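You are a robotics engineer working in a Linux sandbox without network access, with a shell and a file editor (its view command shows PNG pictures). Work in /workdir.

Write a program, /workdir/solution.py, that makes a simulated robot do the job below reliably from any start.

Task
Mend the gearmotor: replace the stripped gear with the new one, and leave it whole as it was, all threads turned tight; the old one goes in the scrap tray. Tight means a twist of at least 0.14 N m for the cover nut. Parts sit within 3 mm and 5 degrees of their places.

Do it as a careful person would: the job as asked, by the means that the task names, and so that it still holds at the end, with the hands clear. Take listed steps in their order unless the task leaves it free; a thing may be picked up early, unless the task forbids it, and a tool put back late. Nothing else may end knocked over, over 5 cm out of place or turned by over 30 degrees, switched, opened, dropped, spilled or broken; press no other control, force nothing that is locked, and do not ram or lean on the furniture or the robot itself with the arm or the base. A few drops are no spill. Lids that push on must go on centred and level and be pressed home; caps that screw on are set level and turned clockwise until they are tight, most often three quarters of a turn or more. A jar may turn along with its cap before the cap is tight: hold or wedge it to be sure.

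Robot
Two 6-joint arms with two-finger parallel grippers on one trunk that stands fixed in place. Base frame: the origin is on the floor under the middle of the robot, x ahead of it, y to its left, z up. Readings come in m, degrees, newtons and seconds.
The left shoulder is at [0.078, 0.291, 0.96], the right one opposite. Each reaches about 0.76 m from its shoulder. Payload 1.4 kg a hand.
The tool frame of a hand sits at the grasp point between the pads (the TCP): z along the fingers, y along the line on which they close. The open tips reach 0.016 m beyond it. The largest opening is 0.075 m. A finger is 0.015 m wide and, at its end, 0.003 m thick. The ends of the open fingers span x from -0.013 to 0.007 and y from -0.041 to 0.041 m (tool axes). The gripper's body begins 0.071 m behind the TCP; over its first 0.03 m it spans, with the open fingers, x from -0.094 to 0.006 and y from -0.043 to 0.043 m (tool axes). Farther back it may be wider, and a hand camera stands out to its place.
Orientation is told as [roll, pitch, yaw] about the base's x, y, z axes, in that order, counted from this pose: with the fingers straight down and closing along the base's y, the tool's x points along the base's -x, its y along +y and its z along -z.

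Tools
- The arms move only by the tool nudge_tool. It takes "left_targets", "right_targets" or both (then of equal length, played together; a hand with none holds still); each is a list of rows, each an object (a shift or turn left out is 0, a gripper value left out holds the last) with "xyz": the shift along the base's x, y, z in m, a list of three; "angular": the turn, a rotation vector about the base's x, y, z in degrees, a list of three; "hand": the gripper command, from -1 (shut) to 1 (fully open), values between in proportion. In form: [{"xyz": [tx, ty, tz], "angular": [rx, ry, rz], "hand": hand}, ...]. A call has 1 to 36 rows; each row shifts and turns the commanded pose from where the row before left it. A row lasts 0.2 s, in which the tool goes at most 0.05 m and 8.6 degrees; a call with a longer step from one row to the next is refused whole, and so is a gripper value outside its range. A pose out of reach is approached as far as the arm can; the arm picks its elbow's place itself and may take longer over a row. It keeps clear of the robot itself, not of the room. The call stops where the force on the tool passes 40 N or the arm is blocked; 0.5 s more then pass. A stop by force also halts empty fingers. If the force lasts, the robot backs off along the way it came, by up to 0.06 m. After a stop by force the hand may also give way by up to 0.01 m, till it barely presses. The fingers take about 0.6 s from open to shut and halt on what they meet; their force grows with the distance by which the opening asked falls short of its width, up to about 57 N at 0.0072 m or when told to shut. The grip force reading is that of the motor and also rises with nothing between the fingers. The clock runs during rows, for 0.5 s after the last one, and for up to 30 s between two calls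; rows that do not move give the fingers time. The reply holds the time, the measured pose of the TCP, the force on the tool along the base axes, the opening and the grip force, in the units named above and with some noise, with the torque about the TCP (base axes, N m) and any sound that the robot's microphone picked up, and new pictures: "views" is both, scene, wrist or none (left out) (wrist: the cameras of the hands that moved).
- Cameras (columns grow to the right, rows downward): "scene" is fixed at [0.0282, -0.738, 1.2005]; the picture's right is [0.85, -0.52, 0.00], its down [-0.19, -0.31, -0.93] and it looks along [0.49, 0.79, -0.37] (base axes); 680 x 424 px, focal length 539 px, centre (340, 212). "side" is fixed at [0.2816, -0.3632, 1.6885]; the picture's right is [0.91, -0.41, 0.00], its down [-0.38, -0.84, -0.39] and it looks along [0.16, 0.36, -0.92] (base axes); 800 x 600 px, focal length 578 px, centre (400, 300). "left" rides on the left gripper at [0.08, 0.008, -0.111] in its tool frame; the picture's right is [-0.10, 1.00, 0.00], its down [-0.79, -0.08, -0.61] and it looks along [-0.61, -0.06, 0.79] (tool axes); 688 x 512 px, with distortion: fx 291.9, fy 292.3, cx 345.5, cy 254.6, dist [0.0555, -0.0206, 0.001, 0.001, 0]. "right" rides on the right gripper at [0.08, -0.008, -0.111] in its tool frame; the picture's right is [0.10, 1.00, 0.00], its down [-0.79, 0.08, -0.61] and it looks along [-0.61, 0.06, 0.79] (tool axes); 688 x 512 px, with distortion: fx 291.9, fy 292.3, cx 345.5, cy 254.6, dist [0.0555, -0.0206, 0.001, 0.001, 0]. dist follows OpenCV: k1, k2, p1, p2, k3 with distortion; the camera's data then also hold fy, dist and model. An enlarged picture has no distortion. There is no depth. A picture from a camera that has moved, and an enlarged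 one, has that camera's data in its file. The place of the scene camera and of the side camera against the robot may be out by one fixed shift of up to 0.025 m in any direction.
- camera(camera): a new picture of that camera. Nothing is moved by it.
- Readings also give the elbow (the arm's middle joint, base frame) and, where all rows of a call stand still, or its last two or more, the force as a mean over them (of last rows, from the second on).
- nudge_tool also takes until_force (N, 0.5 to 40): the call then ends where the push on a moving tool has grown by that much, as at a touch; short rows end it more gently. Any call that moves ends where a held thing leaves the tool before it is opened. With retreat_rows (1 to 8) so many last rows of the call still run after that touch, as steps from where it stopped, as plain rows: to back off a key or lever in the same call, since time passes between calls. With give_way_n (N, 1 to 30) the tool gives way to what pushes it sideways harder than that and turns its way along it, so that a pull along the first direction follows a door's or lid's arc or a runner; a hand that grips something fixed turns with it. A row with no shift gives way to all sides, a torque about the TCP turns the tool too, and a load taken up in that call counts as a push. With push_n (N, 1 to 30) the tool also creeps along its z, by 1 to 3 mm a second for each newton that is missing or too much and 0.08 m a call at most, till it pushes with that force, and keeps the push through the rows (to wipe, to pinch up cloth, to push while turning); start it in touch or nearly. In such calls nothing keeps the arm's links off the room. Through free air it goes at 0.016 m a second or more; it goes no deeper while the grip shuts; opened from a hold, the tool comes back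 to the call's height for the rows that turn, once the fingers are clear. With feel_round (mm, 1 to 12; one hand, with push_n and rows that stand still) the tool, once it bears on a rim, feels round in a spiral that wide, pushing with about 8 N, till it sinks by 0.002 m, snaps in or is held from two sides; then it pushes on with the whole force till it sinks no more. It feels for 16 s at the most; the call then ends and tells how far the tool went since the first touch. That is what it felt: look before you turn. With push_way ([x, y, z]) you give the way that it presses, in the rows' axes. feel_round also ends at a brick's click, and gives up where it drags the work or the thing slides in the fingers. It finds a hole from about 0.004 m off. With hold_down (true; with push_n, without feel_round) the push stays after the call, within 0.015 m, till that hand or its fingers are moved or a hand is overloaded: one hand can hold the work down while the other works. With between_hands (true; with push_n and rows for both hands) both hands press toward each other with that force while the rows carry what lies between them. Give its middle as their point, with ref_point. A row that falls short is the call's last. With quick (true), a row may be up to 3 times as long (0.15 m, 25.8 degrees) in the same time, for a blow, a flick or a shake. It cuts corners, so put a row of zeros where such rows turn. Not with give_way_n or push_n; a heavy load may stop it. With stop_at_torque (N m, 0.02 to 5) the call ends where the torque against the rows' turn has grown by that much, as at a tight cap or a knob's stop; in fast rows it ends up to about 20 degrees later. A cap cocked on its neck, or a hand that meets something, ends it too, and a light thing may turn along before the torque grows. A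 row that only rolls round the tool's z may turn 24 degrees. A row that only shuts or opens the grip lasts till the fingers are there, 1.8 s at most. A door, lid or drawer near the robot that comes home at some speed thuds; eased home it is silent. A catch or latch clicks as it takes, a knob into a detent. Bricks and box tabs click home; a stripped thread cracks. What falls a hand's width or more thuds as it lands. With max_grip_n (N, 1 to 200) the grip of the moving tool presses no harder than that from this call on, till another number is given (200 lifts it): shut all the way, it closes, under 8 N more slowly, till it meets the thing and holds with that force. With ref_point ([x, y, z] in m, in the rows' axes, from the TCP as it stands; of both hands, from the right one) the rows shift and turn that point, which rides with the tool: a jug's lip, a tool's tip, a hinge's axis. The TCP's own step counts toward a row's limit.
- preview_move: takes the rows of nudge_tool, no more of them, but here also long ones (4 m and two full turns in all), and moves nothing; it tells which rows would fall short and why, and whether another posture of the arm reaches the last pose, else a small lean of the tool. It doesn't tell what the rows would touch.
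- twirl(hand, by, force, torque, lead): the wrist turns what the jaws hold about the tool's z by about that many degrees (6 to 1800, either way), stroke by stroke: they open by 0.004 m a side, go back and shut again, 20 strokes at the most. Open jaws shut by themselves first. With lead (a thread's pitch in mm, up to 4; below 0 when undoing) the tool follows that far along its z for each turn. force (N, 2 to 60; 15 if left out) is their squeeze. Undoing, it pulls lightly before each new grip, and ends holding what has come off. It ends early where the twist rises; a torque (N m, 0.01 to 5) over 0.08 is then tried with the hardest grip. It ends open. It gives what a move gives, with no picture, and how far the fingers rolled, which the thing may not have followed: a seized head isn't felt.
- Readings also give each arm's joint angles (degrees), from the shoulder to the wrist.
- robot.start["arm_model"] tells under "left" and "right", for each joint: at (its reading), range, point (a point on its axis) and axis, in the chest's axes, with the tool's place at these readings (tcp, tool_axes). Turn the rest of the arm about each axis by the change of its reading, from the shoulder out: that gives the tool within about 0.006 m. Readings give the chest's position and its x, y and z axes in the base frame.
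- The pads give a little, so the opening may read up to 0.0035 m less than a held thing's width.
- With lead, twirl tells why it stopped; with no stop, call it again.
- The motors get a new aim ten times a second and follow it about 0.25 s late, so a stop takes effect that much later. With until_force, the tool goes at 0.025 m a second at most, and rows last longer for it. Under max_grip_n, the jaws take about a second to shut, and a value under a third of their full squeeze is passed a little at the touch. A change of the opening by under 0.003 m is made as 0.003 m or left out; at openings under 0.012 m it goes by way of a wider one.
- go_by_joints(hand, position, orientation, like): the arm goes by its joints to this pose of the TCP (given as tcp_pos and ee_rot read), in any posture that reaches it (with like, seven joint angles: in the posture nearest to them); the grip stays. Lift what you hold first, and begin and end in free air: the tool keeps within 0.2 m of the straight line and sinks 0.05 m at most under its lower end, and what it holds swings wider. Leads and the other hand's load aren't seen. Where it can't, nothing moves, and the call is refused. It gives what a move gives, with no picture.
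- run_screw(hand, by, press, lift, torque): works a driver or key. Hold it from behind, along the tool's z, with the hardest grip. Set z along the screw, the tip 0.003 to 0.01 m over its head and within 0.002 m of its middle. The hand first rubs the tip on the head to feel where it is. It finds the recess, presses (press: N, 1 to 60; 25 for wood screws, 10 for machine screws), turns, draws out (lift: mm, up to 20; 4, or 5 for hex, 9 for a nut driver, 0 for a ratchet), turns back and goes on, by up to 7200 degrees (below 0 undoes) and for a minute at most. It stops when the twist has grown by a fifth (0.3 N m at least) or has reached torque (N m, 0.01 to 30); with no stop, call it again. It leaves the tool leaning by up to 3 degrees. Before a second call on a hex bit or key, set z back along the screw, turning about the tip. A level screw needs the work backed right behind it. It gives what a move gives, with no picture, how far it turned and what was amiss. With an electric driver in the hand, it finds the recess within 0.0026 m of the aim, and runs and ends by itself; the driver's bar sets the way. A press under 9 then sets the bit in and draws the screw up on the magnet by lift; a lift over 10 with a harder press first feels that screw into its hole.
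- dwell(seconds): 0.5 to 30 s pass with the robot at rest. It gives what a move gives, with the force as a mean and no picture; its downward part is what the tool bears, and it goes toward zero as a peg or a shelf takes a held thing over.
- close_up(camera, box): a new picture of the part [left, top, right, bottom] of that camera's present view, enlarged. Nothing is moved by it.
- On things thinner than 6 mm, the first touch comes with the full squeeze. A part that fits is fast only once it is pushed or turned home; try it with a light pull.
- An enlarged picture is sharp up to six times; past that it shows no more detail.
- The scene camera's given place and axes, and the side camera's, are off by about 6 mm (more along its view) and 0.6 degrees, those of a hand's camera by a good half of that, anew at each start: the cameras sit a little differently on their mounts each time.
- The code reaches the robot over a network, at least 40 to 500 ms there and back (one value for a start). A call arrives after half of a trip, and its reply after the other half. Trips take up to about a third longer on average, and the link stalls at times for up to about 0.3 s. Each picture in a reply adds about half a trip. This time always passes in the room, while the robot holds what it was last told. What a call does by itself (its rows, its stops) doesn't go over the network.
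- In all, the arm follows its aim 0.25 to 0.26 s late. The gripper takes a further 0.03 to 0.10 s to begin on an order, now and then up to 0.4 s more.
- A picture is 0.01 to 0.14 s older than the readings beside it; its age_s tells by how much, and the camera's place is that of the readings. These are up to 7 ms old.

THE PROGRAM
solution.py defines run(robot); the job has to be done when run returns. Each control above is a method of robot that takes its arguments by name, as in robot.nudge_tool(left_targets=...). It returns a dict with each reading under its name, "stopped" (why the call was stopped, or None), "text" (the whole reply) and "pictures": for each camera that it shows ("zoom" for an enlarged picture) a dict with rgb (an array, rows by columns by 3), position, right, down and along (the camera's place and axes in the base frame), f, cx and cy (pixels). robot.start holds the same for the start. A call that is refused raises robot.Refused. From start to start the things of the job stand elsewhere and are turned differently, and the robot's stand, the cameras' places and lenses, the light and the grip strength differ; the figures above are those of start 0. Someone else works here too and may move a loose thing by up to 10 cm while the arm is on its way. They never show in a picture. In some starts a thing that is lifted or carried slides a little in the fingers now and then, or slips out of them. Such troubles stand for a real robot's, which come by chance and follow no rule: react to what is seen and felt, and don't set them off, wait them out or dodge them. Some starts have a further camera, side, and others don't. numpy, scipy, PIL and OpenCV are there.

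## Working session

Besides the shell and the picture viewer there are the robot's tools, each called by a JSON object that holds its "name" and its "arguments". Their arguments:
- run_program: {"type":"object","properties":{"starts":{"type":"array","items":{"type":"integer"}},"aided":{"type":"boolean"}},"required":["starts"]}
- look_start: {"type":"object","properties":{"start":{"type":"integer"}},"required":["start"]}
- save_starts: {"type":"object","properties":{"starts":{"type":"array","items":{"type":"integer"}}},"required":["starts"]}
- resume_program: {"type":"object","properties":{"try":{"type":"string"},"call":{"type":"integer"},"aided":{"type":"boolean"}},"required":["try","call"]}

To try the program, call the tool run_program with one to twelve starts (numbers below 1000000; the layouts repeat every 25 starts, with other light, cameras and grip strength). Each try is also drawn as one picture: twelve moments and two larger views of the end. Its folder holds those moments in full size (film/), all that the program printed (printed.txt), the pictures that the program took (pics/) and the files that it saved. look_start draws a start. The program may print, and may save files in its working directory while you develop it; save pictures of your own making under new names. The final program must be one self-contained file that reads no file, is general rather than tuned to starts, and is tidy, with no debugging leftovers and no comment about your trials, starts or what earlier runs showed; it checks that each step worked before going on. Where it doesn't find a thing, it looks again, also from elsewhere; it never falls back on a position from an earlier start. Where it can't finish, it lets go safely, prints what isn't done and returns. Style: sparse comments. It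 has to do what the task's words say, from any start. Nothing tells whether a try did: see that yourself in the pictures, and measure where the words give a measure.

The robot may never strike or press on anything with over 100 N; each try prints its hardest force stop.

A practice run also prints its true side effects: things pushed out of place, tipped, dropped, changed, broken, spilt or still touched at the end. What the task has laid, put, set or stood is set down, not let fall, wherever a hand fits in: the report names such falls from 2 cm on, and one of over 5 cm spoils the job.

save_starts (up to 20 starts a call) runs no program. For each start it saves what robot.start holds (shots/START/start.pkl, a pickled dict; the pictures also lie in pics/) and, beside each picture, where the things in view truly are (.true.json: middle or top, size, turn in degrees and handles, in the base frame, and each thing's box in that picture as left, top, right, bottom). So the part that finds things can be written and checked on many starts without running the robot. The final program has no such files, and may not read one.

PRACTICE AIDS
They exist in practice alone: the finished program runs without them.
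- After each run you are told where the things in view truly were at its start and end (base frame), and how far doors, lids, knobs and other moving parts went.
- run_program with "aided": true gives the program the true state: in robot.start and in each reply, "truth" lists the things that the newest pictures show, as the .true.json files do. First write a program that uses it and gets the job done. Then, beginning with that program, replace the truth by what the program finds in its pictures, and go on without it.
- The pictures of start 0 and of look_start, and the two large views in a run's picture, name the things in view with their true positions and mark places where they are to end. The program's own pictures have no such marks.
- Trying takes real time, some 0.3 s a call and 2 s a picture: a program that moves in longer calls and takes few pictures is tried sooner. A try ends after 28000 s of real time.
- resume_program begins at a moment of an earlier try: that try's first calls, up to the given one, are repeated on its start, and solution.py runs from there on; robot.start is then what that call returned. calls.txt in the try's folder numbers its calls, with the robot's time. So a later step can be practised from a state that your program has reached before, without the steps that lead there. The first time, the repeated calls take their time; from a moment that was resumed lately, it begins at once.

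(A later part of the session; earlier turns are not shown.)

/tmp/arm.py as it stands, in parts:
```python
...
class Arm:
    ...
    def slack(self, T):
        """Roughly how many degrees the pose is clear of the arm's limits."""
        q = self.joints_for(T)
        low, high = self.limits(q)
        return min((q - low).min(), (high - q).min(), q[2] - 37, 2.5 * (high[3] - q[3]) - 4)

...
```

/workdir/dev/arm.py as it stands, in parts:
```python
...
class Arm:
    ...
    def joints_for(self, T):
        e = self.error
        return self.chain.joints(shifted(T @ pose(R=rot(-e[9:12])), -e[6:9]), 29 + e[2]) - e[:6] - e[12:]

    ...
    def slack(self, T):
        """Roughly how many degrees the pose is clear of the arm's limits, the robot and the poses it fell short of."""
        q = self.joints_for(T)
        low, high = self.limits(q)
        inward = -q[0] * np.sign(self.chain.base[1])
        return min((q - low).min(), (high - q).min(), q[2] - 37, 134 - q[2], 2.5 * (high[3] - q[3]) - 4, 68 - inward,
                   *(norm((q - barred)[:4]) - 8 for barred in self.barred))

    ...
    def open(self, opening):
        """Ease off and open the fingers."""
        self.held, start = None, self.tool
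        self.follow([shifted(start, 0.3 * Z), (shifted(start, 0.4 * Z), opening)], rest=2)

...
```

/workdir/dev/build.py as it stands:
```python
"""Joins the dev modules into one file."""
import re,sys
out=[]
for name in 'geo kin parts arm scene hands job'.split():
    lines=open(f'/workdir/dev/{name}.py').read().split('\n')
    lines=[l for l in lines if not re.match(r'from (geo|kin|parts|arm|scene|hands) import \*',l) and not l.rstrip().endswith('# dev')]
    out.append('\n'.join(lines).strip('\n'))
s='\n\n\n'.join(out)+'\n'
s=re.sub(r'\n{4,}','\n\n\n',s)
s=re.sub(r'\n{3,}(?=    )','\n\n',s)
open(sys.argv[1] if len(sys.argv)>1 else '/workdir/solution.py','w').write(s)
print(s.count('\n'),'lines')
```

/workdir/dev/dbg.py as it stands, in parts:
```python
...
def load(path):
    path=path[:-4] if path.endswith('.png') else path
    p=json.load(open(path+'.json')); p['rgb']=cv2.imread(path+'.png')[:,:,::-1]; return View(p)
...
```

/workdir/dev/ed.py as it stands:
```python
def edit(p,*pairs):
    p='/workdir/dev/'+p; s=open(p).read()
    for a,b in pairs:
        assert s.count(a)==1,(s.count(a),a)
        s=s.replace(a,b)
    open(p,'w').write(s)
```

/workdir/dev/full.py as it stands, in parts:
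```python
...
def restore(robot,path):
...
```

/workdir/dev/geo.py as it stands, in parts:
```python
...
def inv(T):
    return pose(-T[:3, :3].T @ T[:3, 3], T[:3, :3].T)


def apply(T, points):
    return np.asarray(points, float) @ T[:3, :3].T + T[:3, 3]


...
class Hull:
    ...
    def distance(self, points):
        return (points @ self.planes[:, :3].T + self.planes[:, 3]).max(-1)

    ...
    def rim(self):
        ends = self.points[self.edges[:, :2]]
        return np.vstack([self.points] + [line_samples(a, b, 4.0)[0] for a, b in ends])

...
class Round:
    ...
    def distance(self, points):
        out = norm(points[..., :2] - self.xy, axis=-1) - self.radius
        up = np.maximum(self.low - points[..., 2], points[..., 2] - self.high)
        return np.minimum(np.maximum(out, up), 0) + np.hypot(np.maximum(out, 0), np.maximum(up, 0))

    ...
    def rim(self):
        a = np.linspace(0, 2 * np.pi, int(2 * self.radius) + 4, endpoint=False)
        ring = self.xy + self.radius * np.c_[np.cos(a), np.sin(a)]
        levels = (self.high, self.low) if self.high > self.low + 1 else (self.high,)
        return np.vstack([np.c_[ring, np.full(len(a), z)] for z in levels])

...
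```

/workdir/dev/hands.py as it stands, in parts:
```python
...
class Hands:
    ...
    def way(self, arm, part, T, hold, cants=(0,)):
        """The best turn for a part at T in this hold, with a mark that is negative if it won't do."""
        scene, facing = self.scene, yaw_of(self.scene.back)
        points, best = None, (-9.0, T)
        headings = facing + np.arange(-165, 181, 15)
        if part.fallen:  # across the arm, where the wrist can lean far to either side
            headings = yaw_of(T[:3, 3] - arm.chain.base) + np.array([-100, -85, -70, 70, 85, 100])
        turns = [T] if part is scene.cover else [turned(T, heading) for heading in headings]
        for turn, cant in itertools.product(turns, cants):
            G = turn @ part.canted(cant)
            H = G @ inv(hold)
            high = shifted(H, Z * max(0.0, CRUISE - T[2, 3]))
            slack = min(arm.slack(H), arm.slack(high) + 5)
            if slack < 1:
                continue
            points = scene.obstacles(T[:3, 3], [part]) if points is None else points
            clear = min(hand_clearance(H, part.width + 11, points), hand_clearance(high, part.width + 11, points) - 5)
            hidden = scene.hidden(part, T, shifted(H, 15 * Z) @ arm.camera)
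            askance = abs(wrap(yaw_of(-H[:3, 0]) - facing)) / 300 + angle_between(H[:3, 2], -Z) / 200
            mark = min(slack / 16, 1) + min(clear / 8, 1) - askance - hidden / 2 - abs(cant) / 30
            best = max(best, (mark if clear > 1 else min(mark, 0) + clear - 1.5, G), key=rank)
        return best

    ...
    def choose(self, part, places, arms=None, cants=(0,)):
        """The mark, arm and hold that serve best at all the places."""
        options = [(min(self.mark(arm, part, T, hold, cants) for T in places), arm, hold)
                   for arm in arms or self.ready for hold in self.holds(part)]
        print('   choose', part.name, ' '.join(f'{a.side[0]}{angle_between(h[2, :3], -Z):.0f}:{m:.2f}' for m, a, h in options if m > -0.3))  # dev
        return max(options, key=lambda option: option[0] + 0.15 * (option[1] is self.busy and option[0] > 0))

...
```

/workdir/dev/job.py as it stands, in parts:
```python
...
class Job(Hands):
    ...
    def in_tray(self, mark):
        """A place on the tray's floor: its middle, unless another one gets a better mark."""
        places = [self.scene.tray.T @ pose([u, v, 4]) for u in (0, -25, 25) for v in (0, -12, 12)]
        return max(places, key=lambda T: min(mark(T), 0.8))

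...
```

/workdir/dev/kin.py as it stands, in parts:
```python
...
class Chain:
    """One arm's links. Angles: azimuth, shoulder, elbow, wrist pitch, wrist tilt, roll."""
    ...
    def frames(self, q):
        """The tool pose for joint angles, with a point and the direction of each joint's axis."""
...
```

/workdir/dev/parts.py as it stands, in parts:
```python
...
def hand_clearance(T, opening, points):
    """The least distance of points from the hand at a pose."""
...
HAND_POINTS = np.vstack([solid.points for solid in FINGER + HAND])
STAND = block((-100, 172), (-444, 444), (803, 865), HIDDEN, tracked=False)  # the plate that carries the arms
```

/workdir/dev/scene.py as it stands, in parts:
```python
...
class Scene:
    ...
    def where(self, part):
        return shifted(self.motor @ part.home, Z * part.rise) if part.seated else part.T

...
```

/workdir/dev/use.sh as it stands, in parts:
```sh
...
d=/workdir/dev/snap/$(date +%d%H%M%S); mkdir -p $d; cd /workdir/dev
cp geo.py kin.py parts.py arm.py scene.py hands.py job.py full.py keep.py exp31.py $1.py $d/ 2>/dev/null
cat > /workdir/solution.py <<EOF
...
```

```bash
cd /workdir; sed -n 427,480p runs/046_start258/printed.txt | cut -c1-200; grep -n "STAND" dev/*.py | grep -v "^dev/t_\|^dev/old"; sed -n 1,254p dev/scene.py
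```

```text
== refit gold gear at 634.5
   choose gold gear l0:1.79 l10:1.70 l20:1.65 l30:1.61 l40:1.53 r20:0.82 r30:0.92 r40:0.91
   choose gold gear l0:1.79 l10:1.74 l20:1.67 l30:1.61 l40:1.53 r20:1.14 r30:1.61 r40:1.50
   fix left True  0.85 maha 6.7 dtool [-0.88  0.84  2.4 ] [0.11 0.05 0.09] [-36.  11. 115.  58.  91.  27.]
   sight gold gear met 0.87 d [-0.92 -2.37  0.55  0.06  0.52  0.  ]
   colour 0.95
   fix left True  0.76 maha 0.6 dtool [ 1.01 -0.93  0.11] [-0.14 -0.18 -0.11] [-37.  24. 126.  35.  91.  26.]
   sight gold gear met 0.88 d [ 1.45  1.83 -0.01  0.04  1.02  0.  ]
  652.1 l at gold gear [ -32.86 -150.29    6.82] w 23.4 F [-1.3  0.9 -0.4] T [ 0.   -0.01  0.  ] 
  653.5 l gripped [ -33.06 -150.52    6.91] w 12.1 F [-0.9  1.   0.1] T [ 0.01 -0.01  0.01] 
   fix left True  0.86 maha 2.5 dtool [-0.03 -0.97 -0.53] [-0.   -0.26 -0.17] [-22.  38.  82.  65.  90. -79.]
   sight gold gear met 0.6 d [-0.02 -0.21 -0.07 -0.04  0.1  -0.  ]
   sight gold gear met 0.61 d [ 0.   -0.21 -0.07 -0.01  0.02 -0.  ]
  667.6 l pushed -8.6 [21.89 -0.12 80.36] w 12.1 F [-1.2 -0.1 -0.5] T [ 0.02 -0.01 -0.01] 
  669.3 l waggle -1.0 by 0: -0.7 [22.67  0.1  73.25] w 12.1 F [-0.7  0.9  3.3] T [-0.02  0.   -0.03] 
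   fix left True  0.88 maha 2.8 dtool [0.66 0.45 0.13] [-0.02 -0.05  0.27] [-22.  38.  82.  65.  90. -79.]
   seat 0.7 0.0
STEP 12 call 369
== refit output gear at 673.2
   choose output gear l0:1.79 l10:1.70 l20:1.65 l30:1.84 l40:1.55 r20:1.09 r30:1.24 r40:1.38
   choose output gear l0:1.79 l10:1.94 l20:1.89 l30:1.84 l40:1.79 r20:1.82 r30:1.84 r40:1.73
   fix left True  0.79 maha 3.5 dtool [ 0.55  1.02 -0.39] [0.02 0.03 0.26] [-51.   1. 129.  36. 113. -44.]
   sight output gear met 0.81 d [ 0.19  0.16  0.23  0.27 -0.01 -0.  ]
   colour 0.95
   follow: ['time: 682.3', "left hand out of reach, approached as far as the arm can: row 5 (row 5: the arm would meet the robot's body; short by 0.007 m and 0.0 degrees)", "left joints allow a turn a
Trouble: the left arm fell short.
   choose output gear l0:1.79 l10:1.70 l20:1.65 l30:1.84 l40:1.55 r20:1.09 r30:1.24 r40:1.38
   choose output gear l0:1.79 l10:1.94 l20:1.89 l30:1.84 l40:1.79 r20:1.82 r30:1.84 r40:1.73
   fix left True  0.78 maha 4.6 dtool [-0.24 -0.82  0.25] [-0.06  0.06 -0.28] [-52.   1. 130.  35. 115. -45.]
   sight output gear met 0.79 d [ 0.18 -0.04  0.2  -0.04 -0.07 -0.  ]
   colour 0.93
   follow: ['time: 691.6', "left hand out of reach, approached as far as the arm can: row 4 (row 4: the arm would meet the robot's body; short by 0.006 m and 0.0 degrees)", "left joints allow a turn a
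Trouble: the left arm fell short.
   choose output gear l0:1.79 l10:1.70 l20:1.65 l30:1.84 l40:1.55 r20:1.09 r30:1.24 r40:1.38
   choose output gear l0:1.79 l10:1.94 l20:1.89 l30:1.84 l40:1.79 r20:1.82 r30:1.84 r40:1.73
   fix left True  0.78 maha 1.4 dtool [-0.03  0.11  0.12] [ 0.02  0.02 -0.06] [-52.   1. 130.  35. 115. -45.]
   sight output gear met 0.81 d [-0.21 -0.03  0.13  0.01  0.02  0.  ]
   colour 0.93
   follow: ['time: 700.8', "left hand out of reach, approached as far as the arm can: row 4 (row 4: the arm would meet the robot's body; short by 0.007 m and 0.0 degrees)", "left joints allow a turn a
Trouble: the left arm fell short.
   choose output gear l0:1.79 l10:1.70 l20:1.65 l30:1.84 l40:1.55 r20:1.09 r30:1.24 r40:1.38
   choose output gear l0:1.79 l10:1.94 l20:1.89 l30:1.84 l40:1.79 r20:1.82 r30:1.84 r40:1.73
   fix left True  0.78 maha 0.9 dtool [ 0.06 -0.03  0.19] [-0.03  0.01 -0.01] [-52.   1. 130.  35. 115. -44.]
   sight output gear met 0.82 d [-0.02 -0.11  0.12 -0.14  0.06  0.  ]
   colour 0.93
   follow: ['time: 710.1', "left hand out of reach, approached as far as the arm can: row 4 (row 4: the arm would meet the robot's body; short by 0.007 m and 0.0 degrees)", "left joints allow a turn a
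Trouble: the left arm fell short.
   choose output gear l0:1.79 l10:1.70 l20:1.65 l30:1.84 l40:1.55 r20:1.09 r30:1.24 r40:1.38
   choose output gear l0:1.79 l10:1.94 l20:1.89 l30:1.84 l40:1.79 r20:1.82 r30:1.84 r40:1.73
   fix left True  0.78 maha 0.9 dtool [-0.05 -0.07  0.04] [-0.05  0.04 -0.  ] [-52.   1. 130.  35. 114. -44.]
   sight output gear met 0.81 d [-0.05 -0.02  0.13  0.02 -0.04 -0.  ]
   colour 0.93
   follow: ['time: 719.3', "left hand out of reach, approached as far as the arm can: row 4 (row 4: the arm would meet the robot's body; short by 0.007 m and 0.0 degrees)", "left joints allow a turn a
Trouble: the left arm fell short.
dev/parts.py:128:STAND = block((-100, 172), (-444, 444), (803, 865), HIDDEN, tracked=False)  # the plate that carries the arms
dev/scene.py:120:        return arm.in_view(view, part) + [(self.frame, motor), ([STAND], inv(eye))] + self.bodies(motor, eye, part)
dev/scene.py:163:        depth, _ = cast([(self.frame, self.motor), ([STAND], np.eye(4))], eye[:3, 3], unit(sights))
dev/scene.py:246:        self.terrain = np.vstack([(self.cells + height[..., None] * Z)[keep], STAND.rim()])
from arm import *
# ---------------------------------------------------------------- the scene


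def blobs(mask, least):
    _, _, stats, centres = cv2.connectedComponentsWithStats(mask.astype(np.uint8))
    return centres[1:][stats[1:, cv2.CC_STAT_AREA] >= least]


def filled(shape, points):
    """A mask of the points' convex hull."""
    return cv2.fillConvexPoly(np.zeros(shape, np.uint8), cv2.convexHull(np.rint(points).astype(np.int32)), 1)


def motor_guesses(view, eye):
    """Poses of the closed motor in the camera, from its two nuts and the bush between them."""
    tint = looks(cv2.blur(view.image, (3, 3)))
    rays = view.rays(blobs((tint[..., 1] < -0.17) & (np.abs(tint[..., 0] - 0.07) < 0.16), 15)[:30])
    triples = np.array(list(itertools.permutations(range(len(rays)), 3)), int).reshape(-1, 3)
    guesses = {}
    for tilt in range(-12, 13, 2):
        tilted = eye @ pose(R=rot(X * tilt))
        a, b, c = (on_level(tilted, rays, BENCH + height)[k] for k, height in zip(triples.T, (108, 105, 108)))
        scale = 2 * POST / norm(c - a, axis=1)
        miss = norm((a + (c - a) * (POST + SHAFT) / (2 * POST) - b)[:, :2], axis=1)
        cost = ((scale - 1) / 0.08) ** 2 + (miss / 5) ** 2 + (tilt / 6) ** 2
        for k in np.flatnonzero(cost < 14):
            top = eye[:3, 3] + scale[k] * ((a[k] + c[k]) / 2 - eye[:3, 3])
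            guesses.setdefault(k, []).append((cost[k], inv(tilted) @ pose(top - 108 * Z, rot(Z * yaw_of(c[k] - a[k])))))
    return [T for _, T in sorted((min(tilts, key=rank) for tilts in guesses.values()), key=rank)[:8]]


class Scene:
    """The motor, the parts and a map of the bench."""

    CELL = 4.0

    def __init__(self):
        self.motor, self.frame = None, frame_solids()
        self.frame_points = np.vstack([solid.rim() for solid in self.frame])
        self.nuts, self.cover, self.tray = [nut('first nut', -POST), nut('second nut', POST)], cover(), tray()
        self.old, self.new = gear('stripped gear', BROWN, 0, 19.0), gear('new gear', WHITE, 0, 19.25)
        self.gears = [gear('black gear', BLACK, 1, 19.9), gear('blue gear', BLUE, 2, 20.7),
                      gear('gold gear', BRASS, 3, 21.5, 14.0), gear('output gear', STEEL, 4, 22.3)]
        self.new.seated = False
        self.parts = [*self.nuts, self.cover, self.old, self.new, *self.gears, self.tray]
        x, y = np.meshgrid(np.arange(40, 900, self.CELL), np.arange(-800, 800, self.CELL), indexing='ij')
        self.cells = np.dstack([x, y, np.full(x.shape, BENCH)])
        self.mat, self.low = np.zeros(x.shape, bool), np.zeros(x.shape, bool)
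        self.terrain = np.zeros((0, 3))

    @property
    def back(self):
        return self.motor[:3, 1] * np.sign(self.motor[:3, 1] @ self.motor[:3, 3])

    def where(self, part):
        return shifted(self.motor @ part.home, Z * part.rise) if part.seated else part.T

    def bodies(self, motor, eye, but=None):
        """The parts in a camera's frame, given the motor's pose in it."""
        seated = [(p.solids, motor @ shifted(p.home, Z * p.rise)) for p in self.parts if p.seated and p is not but]
        loose = [p for p in self.parts if not p.seated and p.T is not None and p is not but]
        return seated + [(p.solids, inv(eye) @ p.T) for p in loose]

    def fit_motor(self, arm, views, prior, spread):
        hand, eye = arm.in_view(views[0]), arm.eye(views[0])
        T, info, _, met = track(views, self.frame, prior, spread, lambda T: hand + self.bodies(T, eye))
        return T, info, met

    def anchor(self, arm, views):
        """Find the motor in an arm's views without knowing where it is."""
        spread = np.diag([5.0] * 3 + [4.0, 3.0, 2.0]) ** 2
        spread = pose_spread(spread, 100 * Z)
        fits = [(*self.fit_motor(arm, [view], guess, spread), view)
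                for view in views for guess in motor_guesses(view, arm.eye(view))]
        fits = [fit for fit in fits if fit[2] > 0.6]
        if not fits:
            return False
        T, info, _, view = max(fits, key=lambda fit: fit[2])
        if self.motor is None:
            eye = arm.eye(view)
            seen = eye @ T
            level = swing(seen[:3, 2], Z)
            centre = eye[:3, 3] + level @ (seen[:3, 3] - eye[:3, 3])
            self.motor = pose([*centre[:2], BENCH], level @ seen[:3, :3])
        arm.forget(view)
        arm.learn(view, self.motor, T, info)
        return True

    def fix(self, arm, views):
        """Correct the arm's errors by the motor, where enough of it shows."""
        view = views[0]
        arm.forget(view)
        prior = inv(arm.eye(view)) @ self.motor
        if view.inside(view.project(apply(prior, self.frame_points))).mean() < 0.2:
            return
        before = arm.truth(view.q)  # dev
        fits = []
        for wider in (1, 9):
            spread = wider * arm.spread(view, self.motor)
            T, info, met = self.fit_motor(arm, views, prior, spread)
            jump = untwist(inv(prior) @ T)
            fits.append((met * (jump @ np.linalg.solve(spread, jump) < 100), wider, T, info - np.linalg.inv(spread)))
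            if fits[-1][0] > 0.55:
                break
        met, wider, T, info = max(fits, key=lambda fit: fit[0] - 0.015 * fit[1])
        if met > 0.45:
            arm.doubt = arm.doubt * np.sqrt(wider)
            arm.learn(view, self.motor, T, info + 1e-4 * np.eye(6))
        good = met > 0.45  # dev
        print('   fix', arm.side, good, 'wide' * (wider > 1), round(met, 2), 'maha', round(jump @ np.linalg.solve(spread, jump), 1), 'dtool', arm.truth(view.q)[:3, 3] - before[:3, 3], turn_of(arm.truth(view.q)[:3, :3] @ before[:3, :3].T), view.q.round())  # dev
        LOG.append(dict(side=arm.side, q=view.q, T=T, info=info, met=met, camera=arm.camera, motor=self.motor, held=arm.held and arm.held.name, force=arm.force))  # dev

    # The loose parts

    def around(self, arm, view, part=None):
        """All known bodies but one in a view's frame."""
        eye = arm.eye(view)
        motor = inv(eye) @ self.motor
        return arm.in_view(view, part) + [(self.frame, motor), ([STAND], inv(eye))] + self.bodies(motor, eye, part)

    def sight(self, arm, views, part, guess, spread):
        """Fit a part to views near a guess. Returns how well its edges bear it out (0..1), and its pose."""
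        eye, others = arm.eye(views[0]), self.around(arm, views[0], part)
        spread = np.diag(np.array(spread, float) * [1, 1, 1, 1, 1, 1 if part.radius > 50 else 0.001]) ** 2
        T, _, met, _ = track(views, part.solids, inv(eye) @ guess, spread, lambda T: others)
        # The part's size in the picture tells its distance only to about a hundredth.
        ray = eye[:3, :3] @ T[:3, 3]
        doubt = ((0.02 if part.radius > 50 else 0.012) * ray[2]) ** 2
        T = shifted(eye @ T, ray / ray[2] * (guess - eye @ T)[2, 3] * doubt / (doubt + spread[2, 2]))
        print('   sight', part.name, 'met', round(met, 2), 'd', untwist(inv(guess) @ T))  # dev
        return met, T

    def tinted(self, arm, view, part, T):
        """Whether the view has the part's colour where the part would show."""
        T = inv(arm.eye(view)) @ T
        outline = view.project(apply(T, part.points))
        pixels = np.linspace(np.maximum(outline.min(0), 0), np.minimum(outline.max(0), view.size - 1), 40).T
        pixels = np.dstack(np.meshgrid(*pixels)).reshape(-1, 2)
        depth, stuff = cast([(part.solids, T)], np.zeros(3), view.rays(pixels))
        shows = (stuff == part.stuff) & (depth < cast(self.around(arm, view, part), np.zeros(3), view.rays(pixels))[0])
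        print('   colour', round(view.sample(pixels[None], view.likeness(part.stuff))[0, shows].sum() / max(shows.sum(), 30), 2))  # dev
        return view.sample(pixels[None], view.likeness(part.stuff))[0, shows].sum() > 0.4 * max(shows.sum(), 30)

    def recognise(self, arm, views, part, guess, spread, unsure):
        """Like sight, but if unsure, try the other ways in which the part might lie."""
        def credit(fit, bias):
            """Nothing sinks into the bench. An overturned nut also has an upright one's edges, so it wins a tie."""
            sunk = max(0.0, BENCH - 1 - apply(fit[1], part.points)[:, 2].min())
            return fit[0] - 0.03 * sunk + (0.06 if part in self.nuts and fit[1][2, 2] < -0.9 else bias), *fit

        mark, T = fit = self.sight(arm, views, part, guess, spread)
        if unsure and (part.dropped or 0.2 < mark < 0.8):
            level = max(BENCH, apply(guess, part.points)[:, 2].min())
            lyings = part.lyings(np.r_[apply(T if mark > 0.2 else guess, part.core)[:2], level])
            others = [credit(self.sight(arm, views, part, lying, (3, 3, 3, 9, 9, 0)), -0.06) for lying in lyings]
            _, mark, T = max([credit(fit, 0.0), *others], key=rank)
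        return mark, T

    def hidden(self, part, T, eye):
        """The share of a part that the motor's frame or the robot's stand hides from a camera."""
        sights = apply(T, part.points[::5]) - eye[:3, 3]
        depth, _ = cast([(self.frame, self.motor), ([STAND], np.eye(4))], eye[:3, 3], unit(sights))
        return np.mean(depth < norm(sights, axis=1) - 3)

    def on_pin(self, arm, views, part):
        """How well the views bear out a part on its pin or stud, and how high it stands over its seat."""
        home, others = inv(arm.eye(views[0])) @ self.motor @ part.home, self.around(arm, views[0], part)
        spread = np.diag([0.5, 0.5, 2.0, 0.5, 0.5, 0.5]) ** 2
        fits = [track(views, part.solids, home @ pose(Z * rise), spread, lambda T: others)
                for rise in np.arange(0, part.entry, 6)]
        fits = [(met, (inv(home) @ T)[2, 3]) for T, _, met, _ in fits]
        mark, rise = max(fits, key=lambda fit: fit[0] - 0.02 * abs(fit[1]))
        return mark, max(0.0, rise)

    def patches(self, arm, view, part, level=0.0):
        """Poses on a level where a view shows a patch of the part's colour and size, each with a mark up to 1."""
        pixels = np.dstack(np.meshgrid(np.arange(1.5, view.size[0], 4), np.arange(1.5, view.size[1], 4)))
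        depth, stuff = cast(self.around(arm, view, part), np.zeros(3), view.rays(pixels.reshape(-1, 2)))
        akin = next(kin for kin in ([STEEL, WHITE], [BRASS, BROWN], [part.stuff]) if part.stuff in kin)
        depth = np.where(np.isin(stuff, akin), 1.0, np.minimum(depth, 5000)).astype(np.float32)
        depth = cv2.erode(depth.reshape(pixels.shape[:2]), np.ones((2, 2)))
        seen = apply(inv(arm.eye(view)), self.cells + Z * (level + part.middle))
        pixel = view.project(seen)
        shows = view.inside(pixel) & (view.sample(pixel / 4 - 0.4, depth) > norm(seen, axis=-1) - 15)
        shows &= seen[..., 2] > 0.5 * norm(seen, axis=-1)
        like = view.sample(pixel, view.likeness(part.stuff)) * shows
        local, behind = np.abs(apply(inv(self.motor), self.cells)), (self.cells - self.motor[:3, 3]) @ self.back
        allowed = (local[..., 0] < 135) & (local[..., 1] < (35 if level else 60))
        charted = self.gaps(self.mat | self.low) < min(part.radius, 50) + 16
        allowed |= (level == 0) & charted & (norm(local, axis=-1) < 560) & (behind < 200)
        found, size = [], int(part.radius / self.CELL) + 5
        for turn in range(0, 360 if part is self.cover else 180, 10) if part.radius > 50 else (0,):
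            corners = (rot(Z * turn) @ part.points.T).T[:, 1::-1] / self.CELL + size
            foot = filled((2 * size + 1,) * 2, corners).astype(np.float32)
            ring = cv2.dilate(foot, np.ones((9, 9))) - cv2.dilate(foot, np.ones((3, 3)))
            inner, outer = ([cv2.filter2D(a.astype(np.float32), -1, k / k.sum()) for a in (like, shows)]
                            for k in (foot, ring))
            mark = allowed * (inner[0] / (0.75 * inner[1] + 0.25) - outer[0] / (outer[1] + 0.1))
            peaks = np.argwhere((mark > 0.25) & (mark == cv2.dilate(mark, np.ones((size, size)))))
            found += [(mark[i, j], pose(self.cells[i, j] + Z * level, rot(Z * turn))) for i, j in peaks]
        return sorted(found, key=lambda patch: -patch[0])

    # The bench

    def chart(self, view, eye):
        """Mark the cells of the bench that show bare in a view."""
        seen = apply(inv(eye), self.cells)
        pixel = view.project(seen)
        kernel = np.ones((3, 3))
        bare = cv2.erode(cv2.morphologyEx(view.mat().astype(np.uint8), cv2.MORPH_CLOSE, kernel), kernel)
        shows = view.inside(pixel) & (seen[..., 2] > 0.5 * norm(seen, axis=-1))
        self.mat |= shows & (view.sample(pixel, bare.astype(np.float32)) > 0.5)

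    def still_bare(self, arm, view, cells):
        """Whether nothing has come to lie on these cells; what has is taken off the chart."""
        seen = apply(inv(arm.eye(view)), self.cells[cells])
        pixel = view.project(seen)
        shows = view.inside(pixel, 4) & (cast(self.around(arm, view), np.zeros(3), unit(seen))[0] > norm(seen, axis=1))
        covered = shows & (view.sample(pixel[None], view.mat().astype(np.float32))[0] < 0.5)
        print('   bare', shows.mean().round(2), covered.sum(), 'of', len(covered))  # dev
        if covered.sum() < max(8, 0.08 * shows.sum()):
            return True
        self.mat[cells] &= ~covered
        return False

    def footprint(self, part, T, margin=0.0):
        cells = (apply(T, part.points)[:, 1::-1] - self.cells[0, 0, 1::-1]) / self.CELL
        return self.gaps(filled(self.mat.shape, cells) > 0) <= margin

    def gaps(self, free):
        return self.CELL * cv2.distanceTransform((~free).astype(np.uint8), cv2.DIST_L2, 5)

    def raise_terrain(self):
        """What isn't bare bench or a known thing counts as a heap that gets higher toward its middle."""
        local = apply(inv(self.motor), self.cells)
        behind = (self.cells - self.motor[:3, 3]) @ self.back
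        known = (np.abs(local[..., 0]) < 136) & (np.abs(behind) < 50) | self.low
        hull = filled(self.mat.shape, cv2.findNonZero(self.mat.astype(np.uint8)))
        free = self.mat | known | (cv2.erode(hull, np.ones((5, 5))) == 0) & (behind < 0)
        gap = self.gaps(free)
        count, label = cv2.connectedComponents((~free).astype(np.uint8))
        deep = np.array([gap[label == k].max(initial=0) for k in range(count)])[label] > 45
        height = np.where(deep, np.minimum(1.5 * gap + 5, 280), np.minimum(gap + 2, 22))
        keep = ~free & (gap < 200) & ((gap < 40) | (np.indices(gap.shape) % 2 == 0).all(0))
        self.terrain = np.vstack([(self.cells + height[..., None] * Z)[keep], STAND.rim()])

    def obstacles(self, near, but=()):
        things = [apply(self.where(p), p.points) for p in self.parts if p not in but and self.where(p) is not None]
        points = np.vstack([self.terrain, apply(self.motor, self.frame_points), *things])
        return points[norm(points[:, :2] - near[:2], axis=1) < 200]


LOG = []  # dev
```

```bash
cd /workdir; cat > /tmp/t18.py <<'E'
import sys; sys.path.insert(0,'/workdir/dev')
from full import *
import glob,re,ast
start=pickle.load(open('/workdir/shots/17/start.pkl','rb'))
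C={s:Chain(start,s) for s in('left','right')}
def info(side,q):
    T,P,A=C[side].frames(np.array(q,float))
    hand=apply(T,HAND_POINTS); 
    return T[:3,3].round(),'links',[float(STAND.distance(P[k][None])[0].round()) for k in(2,3,4,5)],'hand',round(hand_clearance(T,30,STAND.rim())),P[3].round(),P[4].round(),P[5].round()
print('258 cmd',*info('left',[-51.57,13.86,138.48,13.19,113.93,-44.78]))
print('258 at',*info('left',[-52.5,8.1,138.3,17.6,115.3,-43.5]))
print('vantage',*info('right',[40.72,-41.91,139.72,70.47,90.56,6.72]))
print('vantage at',*info('right',[38.78,-29.45,134.49,60.75,90.32,-2.83]))
for q in ([-62,16,143,19,91,42],[-54,10,149,9,93,-9],[-62,13,146,13,84,42],[-45,12,147,15,100,-60]): print('tray',*info('right',q))
print(len(STAND.rim()))
rows=[]
for f in glob.glob('/workdir/runs/0[234]*/printed.txt'):
    for l in open(f):
        m=re.match(r'   fix (\w+) .*\[([^\]]*)\]$',l.strip('\n'))
        if m:
            try: q=[float(x) for x in m[2].split()]
            except: continue
            if len(q)==6 and q[2]>122: rows.append((f.split('/')[3],m[1],q))
out=[(info(s,q),f,s,q) for f,s,q in rows]
out.sort(key=lambda o:min(o[0][2][1:]))
for o in out[:25]: print(o[1],o[2],o[3],*o[0][:5])
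E
python /tmp/t18.py; grep -n "class Hull" -A48 dev/geo.py
```

```text
258 cmd [264. 105. 788.] links [351.0, 162.0, 91.0, 91.0] hand 5 [ 215.  104. 1027.] [227.  90. 956.] [227.  90. 956.]
258 at [264. 107. 814.] links [356.0, 186.0, 114.0, 114.0] hand 4 [ 208.  108. 1051.] [220.  91. 979.] [220.  91. 979.]
vantage [ 132. -229.  939.] links [291.0, 318.0, 245.0, 245.0] hand 57 [ 132. -238. 1183.] [ 143. -228. 1110.] [ 143. -228. 1110.]
vantage at [ 185. -201.  941.] links [325.0, 319.0, 248.0, 248.0] hand 55 [ 171. -211. 1184.] [ 185. -199. 1113.] [ 185. -199. 1113.]
tray [ 188. -472.  766.] links [349.0, 142.0, 68.0, 68.0] hand -2 [ 171. -509. 1007.] [ 172. -511.  933.] [ 172. -511.  933.]
tray [ 189. -475.  769.] links [355.0, 148.0, 75.0, 75.0] hand 2 [ 183. -470. 1013.] [ 192. -482.  940.] [ 192. -482.  940.]
tray [ 176. -493.  765.] links [352.0, 145.0, 72.0, 72.0] hand -6 [ 165. -497. 1010.] [ 170. -506.  937.] [ 170. -506.  937.]
tray [ 211. -463.  766.] links [353.0, 146.0, 72.0, 72.0] hand -2 [ 215. -455. 1011.] [ 220. -460.  937.] [ 220. -460.  937.]
1228
037_start207 right [2.0, 3.0, 158.0, -0.0, 130.0, -67.0] [ 285. -216.  791.] links [359.0, 147.0, 82.0, 82.0] hand 29
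046_start257 right [2.0, 2.0, 158.0, -1.0, 130.0, -67.0] [ 292. -216.  796.] links [359.0, 149.0, 84.0, 84.0] hand 33
031_start120 left [-38.0, 15.0, 139.0, 27.0, 89.0, 51.0] [251. 191. 781.] links [350.0, 156.0, 84.0, 84.0] hand 32
030_start7 right [2.0, 2.0, 157.0, 1.0, 130.0, -68.0] [ 293. -216.  797.] links [359.0, 152.0, 86.0, 86.0] hand 35
031_start117 right [27.0, 5.0, 149.0, 26.0, 82.0, 101.0] [ 241. -186.  784.] links [358.0, 164.0, 90.0, 90.0] hand 4
030_start8 left [-45.0, 24.0, 127.0, 34.0, 91.0, 49.0] [262. 149. 780.] links [336.0, 151.0, 95.0, 95.0] hand 34
036_start124 right [2.0, 9.0, 153.0, 1.0, 129.0, -67.0] [ 302. -218.  783.] links [356.0, 141.0, 104.0, 104.0] hand 37
037_start167 right [-60.0, 7.0, 142.0, 24.0, 100.0, -60.0] [ 171. -510.  798.] links [357.0, 178.0, 105.0, 105.0] hand 7
036_start141 right [-60.0, 5.0, 144.0, 17.0, 108.0, -59.0] [ 202. -515.  802.] links [358.0, 179.0, 107.0, 107.0] hand 11
030_start16 right [-59.0, 5.0, 144.0, 13.0, 105.0, -43.0] [ 209. -520.  803.] links [358.0, 179.0, 109.0, 109.0] hand 8
031_start116 right [-58.0, 5.0, 144.0, 12.0, 105.0, -42.0] [ 215. -520.  804.] links [358.0, 179.0, 109.0, 109.0] hand 8
036_start148 right [36.0, 32.0, 134.0, -35.0, 61.0, 26.0] [ 441. -102.  781.] links [319.0, 112.0, 158.0, 158.0] hand 60
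037_start208 left [-24.0, 18.0, 138.0, 30.0, 91.0, 68.0] [274. 253. 775.] links [346.0, 147.0, 115.0, 115.0] hand 40
046_start258 left [-37.0, 24.0, 126.0, 35.0, 91.0, 26.0] [266. 172. 783.] links [336.0, 154.0, 124.0, 124.0] hand 24
046_start267 right [22.0, 16.0, 138.0, 25.0, 92.0, 81.0] [ 275. -160.  781.] links [349.0, 155.0, 125.0, 125.0] hand 16
037_start208 left [-41.0, 26.0, 123.0, 26.0, 87.0, 21.0] [286. 113. 775.] links [332.0, 153.0, 129.0, 129.0] hand 25
031_start112 left [-14.0, 11.0, 140.0, 22.0, 80.0, 77.0] [317. 250. 789.] links [354.0, 169.0, 131.0, 131.0] hand 50
030_start2 left [-14.0, 16.0, 139.0, 25.0, 89.0, -17.0] [259. 234. 777.] links [349.0, 152.0, 131.0, 131.0] hand 7
036_start127 left [-13.0, 15.0, 139.0, 25.0, 89.0, -16.0] [263. 238. 780.] links [350.0, 156.0, 133.0, 133.0] hand 9
036_start124 left [-22.0, 17.0, 136.0, 25.0, 87.0, 63.0] [304. 234. 779.] links [347.0, 156.0, 133.0, 133.0] hand 50
037_start167 right [8.0, 12.0, 139.0, 28.0, 92.0, 97.0] [ 306. -215.  795.] links [353.0, 168.0, 133.0, 133.0] hand 52
031_start117 right [4.0, 11.0, 139.0, 28.0, 91.0, 63.0] [ 290. -242.  797.] links [354.0, 172.0, 135.0, 135.0] hand 25
032_start121 left [2.0, 24.0, 141.0, -22.0, 61.0, 32.0] [420. 252. 773.] links [336.0, 137.0, 181.0, 181.0] hand 60
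046_start267 right [7.0, 12.0, 138.0, 29.0, 91.0, 82.0] [ 300. -224.  797.] links [353.0, 171.0, 137.0, 137.0] hand 41
037_start212 right [30.0, 18.0, 133.0, 17.0, 107.0, -57.0] [ 313. -138.  782.] links [346.0, 161.0, 138.0, 138.0] hand 51
91:class Hull:
92-    """A convex solid. Creases are tracked only where it is marked as sharp."""
93-
94-    def __init__(self, points, stuff, sharp=False, tracked=True):
95-        self.points, self.stuff, self.sharp, self.tracked = np.array(points, float), stuff, sharp, tracked
96-        hull = ConvexHull(self.points)
97-        self.planes, face = np.unique(hull.equations.round(5) + 0.0, axis=0, return_inverse=True)
98-        face = face.ravel()
99-        self.edges = np.array([(*np.delete(hull.simplices[i], k), face[i], face[j])
100-                               for i, near in enumerate(hull.neighbors)
101-                               for k, j in enumerate(near) if face[i] < face[j]])
102-        self.centre = (self.points.min(0) + self.points.max(0)) / 2
103-        self.reach = norm(self.points - self.centre, axis=1).max()
104-
105-    def distance(self, points):
106-        return (points @ self.planes[:, :3].T + self.planes[:, 3]).max(-1)
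107-
108-    def hit(self, eye, rays):
109-        rate = rays @ self.planes[:, :3].T
110-        t = -(self.planes[:, :3] @ eye + self.planes[:, 3]) / np.where(np.abs(rate) < 1e-12, 1e-12, rate)
111-        enter = np.where(rate < 0, t, -np.inf).max(1)
112-        leave = np.where(rate >= 0, t, np.inf).min(1)
113-        return np.where((enter < leave) & (enter > 0), enter, np.inf)
114-
115-    def rim(self):
116-        ends = self.points[self.edges[:, :2]]
117-        return np.vstack([self.points] + [line_samples(a, b, 4.0)[0] for a, b in ends])
118-
119-    def outline(self, eye, step):
120-        facing = self.planes[:, :3] @ eye + self.planes[:, 3] > 0
121-        for a, b, f, g in self.edges:
122-            if facing[f] != facing[g] or (self.sharp and facing[f]):
123-                yield line_samples(self.points[a], self.points[b], step) + (facing[f] == facing[g],)
124-
125-
126-class Round:
127-    """An upright cylinder."""
128-
129-    def __init__(self, u, v, radius, low, high, stuff, tracked=True, samples=10):
130-        self.xy, self.radius, self.low, self.high = np.array([u, v], float), radius, low, high
131-        self.stuff, self.tracked, self.samples = stuff, tracked, samples
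132-        self.centre = np.array([u, v, (low + high) / 2])
133-        self.reach = np.hypot(radius, (high - low) / 2)
134-
135-    def distance(self, points):
136-        out = norm(points[..., :2] - self.xy, axis=-1) - self.radius
137-        up = np.maximum(self.low - points[..., 2], points[..., 2] - self.high)
138-        return np.minimum(np.maximum(out, up), 0) + np.hypot(np.maximum(out, 0), np.maximum(up, 0))
139-
```

```bash
cd /workdir/dev; python - <<'E'
import sys; sys.path.insert(0,'/workdir/dev')
from ed import edit
edit('arm.py',("q[2] - 37, 134 - q[2], 2.5","q[2] - 37, 2.5"))
edit('parts.py',("# the plate that carries the arms","# the plate that carries the arms\nSTAND_POINTS = STAND.rim()"))
edit('scene.py',("STAND.rim()","STAND_POINTS"))
edit('hands.py',("""            mark = min(slack / 16, 1) + min(clear / 8, 1) - askance - hidden / 2 - abs(cant) / 30
""","""            cramped = max(0.0, 1 - hand_clearance(H, part.width + 11, STAND_POINTS) / 25)
            mark = min(slack / 16, 1) + min(clear / 8, 1) - askance - (hidden + cramped) / 2 - abs(cant) / 30
"""))
E
cat > /tmp/t19.py <<'E'
import sys; sys.path.insert(0,'/workdir/dev')
from full import *
class R:
    start=pickle.load(open('/workdir/shots/17/start.pkl','rb')); Refused=Exception
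import glob
for st in ['048_start317/state7.pkl','048_start316/state7.pkl']+[f.split('runs/')[1] for f in glob.glob('/workdir/runs/046_start267/state7.pkl')]:
    h=restore(R,st); sc=h.scene; part=sc.old
    for a in h.arms: a.barred=[]
    place=h.in_tray(lambda T:h.choose(part,[T])[0]); m,arm,hold=h.choose(part,[sc.where(part),place])
    H=h.way(arm,part,place,hold)[1]@inv(hold)
    print('=>',st,round(m,2),place[:3,3],arm.joints_for(H).round(),hand_clearance(H,23,STAND_POINTS))
import os
if os.path.exists('/workdir/runs/046_start258/state12.pkl'):
    h=restore(R,'046_start258/state12.pkl'); sc=h.scene; part=sc.gears[3]
    for a in h.arms: a.barred=[]
    for k in range(3):
        m,arm,hold=h.choose(part,[sc.where(part),sc.motor@part.home]); H=h.way(arm,part,part.T,hold)[1]@inv(hold); q=arm.joints_for(H)
        print('=> 258',round(m,2),arm.side,q.round(),hand_clearance(H,23,STAND_POINTS)); arm.barred.append(q)
E
python /tmp/t19.py | grep "=>"
```

```text
=> 048_start317/state7.pkl 0.88 [ 186.89 -494.83  744.  ] [-62.  13. 146.  13.  84.  42.] 4.316924710067383
=> 048_start316/state7.pkl 1.56 [ 220.71 -507.17  744.  ] [-52.  17. 140.  13.  99. -52.] 16.41833535440162
=> 046_start267/state7.pkl 0.82 [ 177.61 -486.5   744.  ] [-61.  11. 149.   9.  91.  -2.] 6.351817970189735
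=> 258 1.75 left [-47.  32. 114.  38.  91.  31.] 36.04497172777644
=> 258 1.7 left [-51.  18. 140.   8. 114. -44.] 17.254074158840012
=> 258 1.49 left [-30.  18. 145.  -1.  57.  56.] 27.261250245840067
```

```bash
cd /workdir; for s in 309 311 315 316; do echo "### $s"; grep -n -B7 -A4 "^Trouble: the\|^Trouble.*" runs/048_start$s/printed.txt | grep -v "fix \|choose" | cut -c1-170 | head -44; done
```

```text
### 309
314-  344.6 l at output gear [ 50.82   0.24 102.5 ] w 16.4 F [-0.6  0.1 -0.8] T [0.01 0.01 0.  ] 
315-  345.9 l gripped [ 51.37   0.22 102.8 ] w 4.8 F [-0.1 -0.2  0.4] T [0.   0.01 0.06] 
316-  347.4 l drawn [50.57 -1.81 91.97] w 4.8 F [-0.2 -0.4 -1.2] T [ 0.   -0.01  0.01] 
317-   follow: ['time: 351.4', "left joints allow a turn about the tool's z of: [190.0, -40.0]", 'heard: thud', 'stopped in row 8 (left hand): the held thing left the too
318:Trouble: stopped in row 8 (left hand): the held thing left the tool; the commanded pose is now the measured one.
320-   sight output gear met 0.68 d [-1.31 -0.29  1.23  0.55  0.37  0.  ]
321-   sight output gear met 0.58 d [-0.26  0.64 -0.15 -8.38  2.1   0.  ]
322-   sight output gear met 0.56 d [  0.35   0.76  -0.38  -1.49 -11.58  -0.  ]
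--
475-   sight new gear met 0.85 d [ 6.18 -0.13 -0.97  3.51 -1.83 -0.  ]
476-   colour 0.72
478-  546.3 l at new gear [89.98 78.2  11.37] w 23.2 F [-1.  -0.7  0.9] T [-0.02  0.01 -0.02] 
479-  547.6 l gripped [90.16 78.69 10.82] w 0.0 F [-1.4  0.3 -0.3] T [-0.01  0.01  0.  ] 
480:Trouble: the fingers missed the new gear.
482-   sight new gear met 0.15 d [-0.56  0.72 -0.2  -8.07  3.42  0.03]
483-   sight new gear met 0.33 d [-5.81 -2.95  1.76 -6.37 24.74 -0.23]
484-   sight new gear met 0.34 d [  8.89   2.81   0.87 -16.07  -9.88  -0.01]
### 311
402-STEP 8 call 291
403-== refit new gear at 551.7
406-   sight new gear met 0.84 d [ 1.51 -0.88  1.24  0.03  0.38  0.  ]
407-   colour 0.73
408-   sight new gear met 0.02 d [2.65 1.06 0.1  0.35 0.15 0.  ]
409:Trouble: the new gear is not where it was.
410-   sight new gear met 0.85 d [-0.8   1.78  1.1  -0.33 -0.2  -0.  ]
411-   colour 0.78
412-   sight new gear met 0.85 d [-0.81 -2.19  1.11 -0.23 -0.13 -0.  ]
413-   colour 0.75
--
421-   sight new gear met 0.89 d [-1.26 -0.17  1.28  0.1   0.22  0.  ]
422-  591.3 l at new gear [267.87  31.51  12.54] w 23.2 F [-2.2  2.1  0. ] T [ 0.01 -0.01  0.  ] 
423-  592.6 l gripped [267.63  31.75  13.07] w 10.9 F [-1.  -0.1  0.6] T [0.04 0.04 0.01] 
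425-   sight new gear met 0.32 d [-0.43 -0.39  0.55 -0.4   0.11 -0.  ]
426-   sight new gear met 0.32 d [-0.26 -0.27  0.51 -0.04  0.04  0.  ]
427-   sight new gear met 0.3 d [-0.87 -0.66  0.67 -1.36  0.66 -0.  ]
428:Trouble: the new gear has shifted in the fingers.
430-   bare 0.41 0 of 164
431-  614.5 l down 5 [-223.95   -2.79    0.21] w 10.9 F [-0.5 -0.1  2.6] T [-0.01  0.07 -0.01] 
### 315
442-   sight gold gear met 0.84 d [ 0.74  0.44 -0.34 -0.13  0.87  0.  ]
443-  658.3 l pushed -3.9 [20.4  -1.39 85.06] w 11.9 F [-1.   0.7  0.5] T [0.03 0.02 0.01] 
444-  660.7 l pushed -10.3 [18.96 -3.18 78.71] w 11.9 F [-1.6  0.5  0.4] T [ 0.03  0.03 -0.01] 
445-  662.3 l waggle -1.0 by 0: 4.2 [19.2  -3.   78.19] w 11.9 F [-1.5  0.3  6.9] T [ 0.04  0.03 -0.02] 
446-  676.5 l waggle -1.0 by 6: 4.2 [19.81 -3.36 78.19] w 11.9 F [-0.7  0.9  4.9] T [ 0.01  0.03 -0.02] 
447-  690.7 l waggle -1.0 by -10: 4.4 [19.8  -3.25 78.4 ] w 11.9 F [-1.   0.6  4.5] T [ 0.03  0.05 -0.02] 
448:Trouble: the gold gear would not go down.
450-   bare 1.0 0 of 184
451-  701.6 l down 5 [  41.48 -123.63    2.51] w 11.9 F [-1.6  0.   4.8] T [0.08 0.11 0.  ] 
### 316
274-  368.6 r at gold gear [22.46  0.73 80.35] w 24.8 F [ 1.5  0.8 -0.2] T [ 0.01  0.02 -0.05] 
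275-  370.2 r gripped [22.3   0.08 80.4 ] w 12.0 F [-1.4 -0.5 -0.6] T [ 0.    0.   -0.01] 
276-  371.9 r drawn [22.27 -0.21 91.27] w 12.0 F [-0.2 -0.1 -0.6] T [-0.03  0.    0.  ] 
278-   bare 1.0 0 of 185
279-   follow: ['time: 380.7', "right joints allow a turn about the tool's z of: [30.0, -210.0]", 'stopped in row 12 (right hand): the held thing left the tool; the comma
280:Trouble: stopped in row 12 (right hand): the held thing left the tool; the commanded pose is now the measured one.
282-   sight gold gear met 0.85 d [-0.44 -0.79  1.14 -0.03  0.51  0.  ]
283-   sight gold gear met 0.65 d [-0.18 -1.24 -1.17  1.7   1.28  0.  ]
284-   sight gold gear met 0.66 d [ 0.55 -0.77 -1.12  9.68 -8.76  0.01]
--
381-   sight new gear met 0.85 d [ 0.8   0.17  0.08 -0.08  0.32 -0.  ]
382-   colour 0.81
384-   sight new gear met 0.9 d [-0.86  0.36 -0.1   0.01  0.27 -0.  ]
385-  517.9 r at new gear [ -11.4  -138.14    7.59] w 22.7 F [-1.6 -1.1  0.6] T [ 0.02 -0.02  0.03] 
386-  519.0 r gripped [ -11.82 -137.5     8.37] w 10.7 F [-0.3 -0.2  0.2] T [ 0.02 -0.01  0.04] 
387-   follow: ['time: 521.1', "right joints allow a turn about the tool's z of: [40.0, -200.0]", 'stopped in row 8 (right hand): the held thing left the tool; the comman
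388:Trouble: stopped in row 8 (right hand): the held thing left the tool; the commanded pose is now the measured one.
390-   sight new gear met 0.9 d [ 4.75  1.82  0.17  0.49  0.5  -0.  ]
391-   sight new gear met 0.83 d [ -0.5   -1.37  -0.88 -16.71   1.09  -0.  ]
392-   sight new gear met 0.63 d [  0.37  -0.71  -0.56  -3.98 -18.25  -0.01]
--
653-   sight second nut met 0.89 d [-1.63 -0.65  0.28 -0.12 -0.16  0.  ]
654-   colour 0.85
656-   sight second nut met 0.88 d [-0.17 -1.6   0.79  0.    0.14 -0.  ]
657-  898.9 r at second nut [180.11  -9.05   5.7 ] w 29.5 F [ 1.  -0.3 -0.5] T [0.05 0.02 0.01] 
658-  900.1 r gripped [180.04  -8.97   5.5 ] w 18.7 F [ 1.  -0.3  0.5] T [ 0.02  0.01 -0.01] 
659-   follow: ['time: 901.4', "right joints allow a turn about the tool's z of: [90.0, -150.0]", 'stopped in row 5 (right hand): the held thing left the tool; the comman
660:Trouble: stopped in row 5 (right hand): the held thing left the tool; the commanded pose is now the measured one.
662-   sight second nut met 0.82 d [-0.93  1.02 -0.1  -1.57  0.06 -0.  ]
663-   sight second nut met 0.87 d [ -0.21  -2.13   0.21 -16.82   0.27  -0.  ]
664-   sight second nut met 0.86 d [  1.91  -1.02   0.1   -8.91 -13.8    0.  ]
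```

```bash
cd /workdir; python dev/build.py; python dev/lint.py solution.py | grep -v "unused local"; awk 'length>120' solution.py | head; python -c "import ast;ast.parse(open('solution.py').read())"; grep -n "open(\|pickle\|truth\"\|'truth'" solution.py | grep -v "arm.open\|def open" ; cp solution.py dev/old/solution_v12.py
```

```text
1824 lines
undefined set()
unused globals {'run'}
unused methods set()
unread attrs set()
unknown attrs {'CELL', 'DOUBT'}
long lines []
dev []
```

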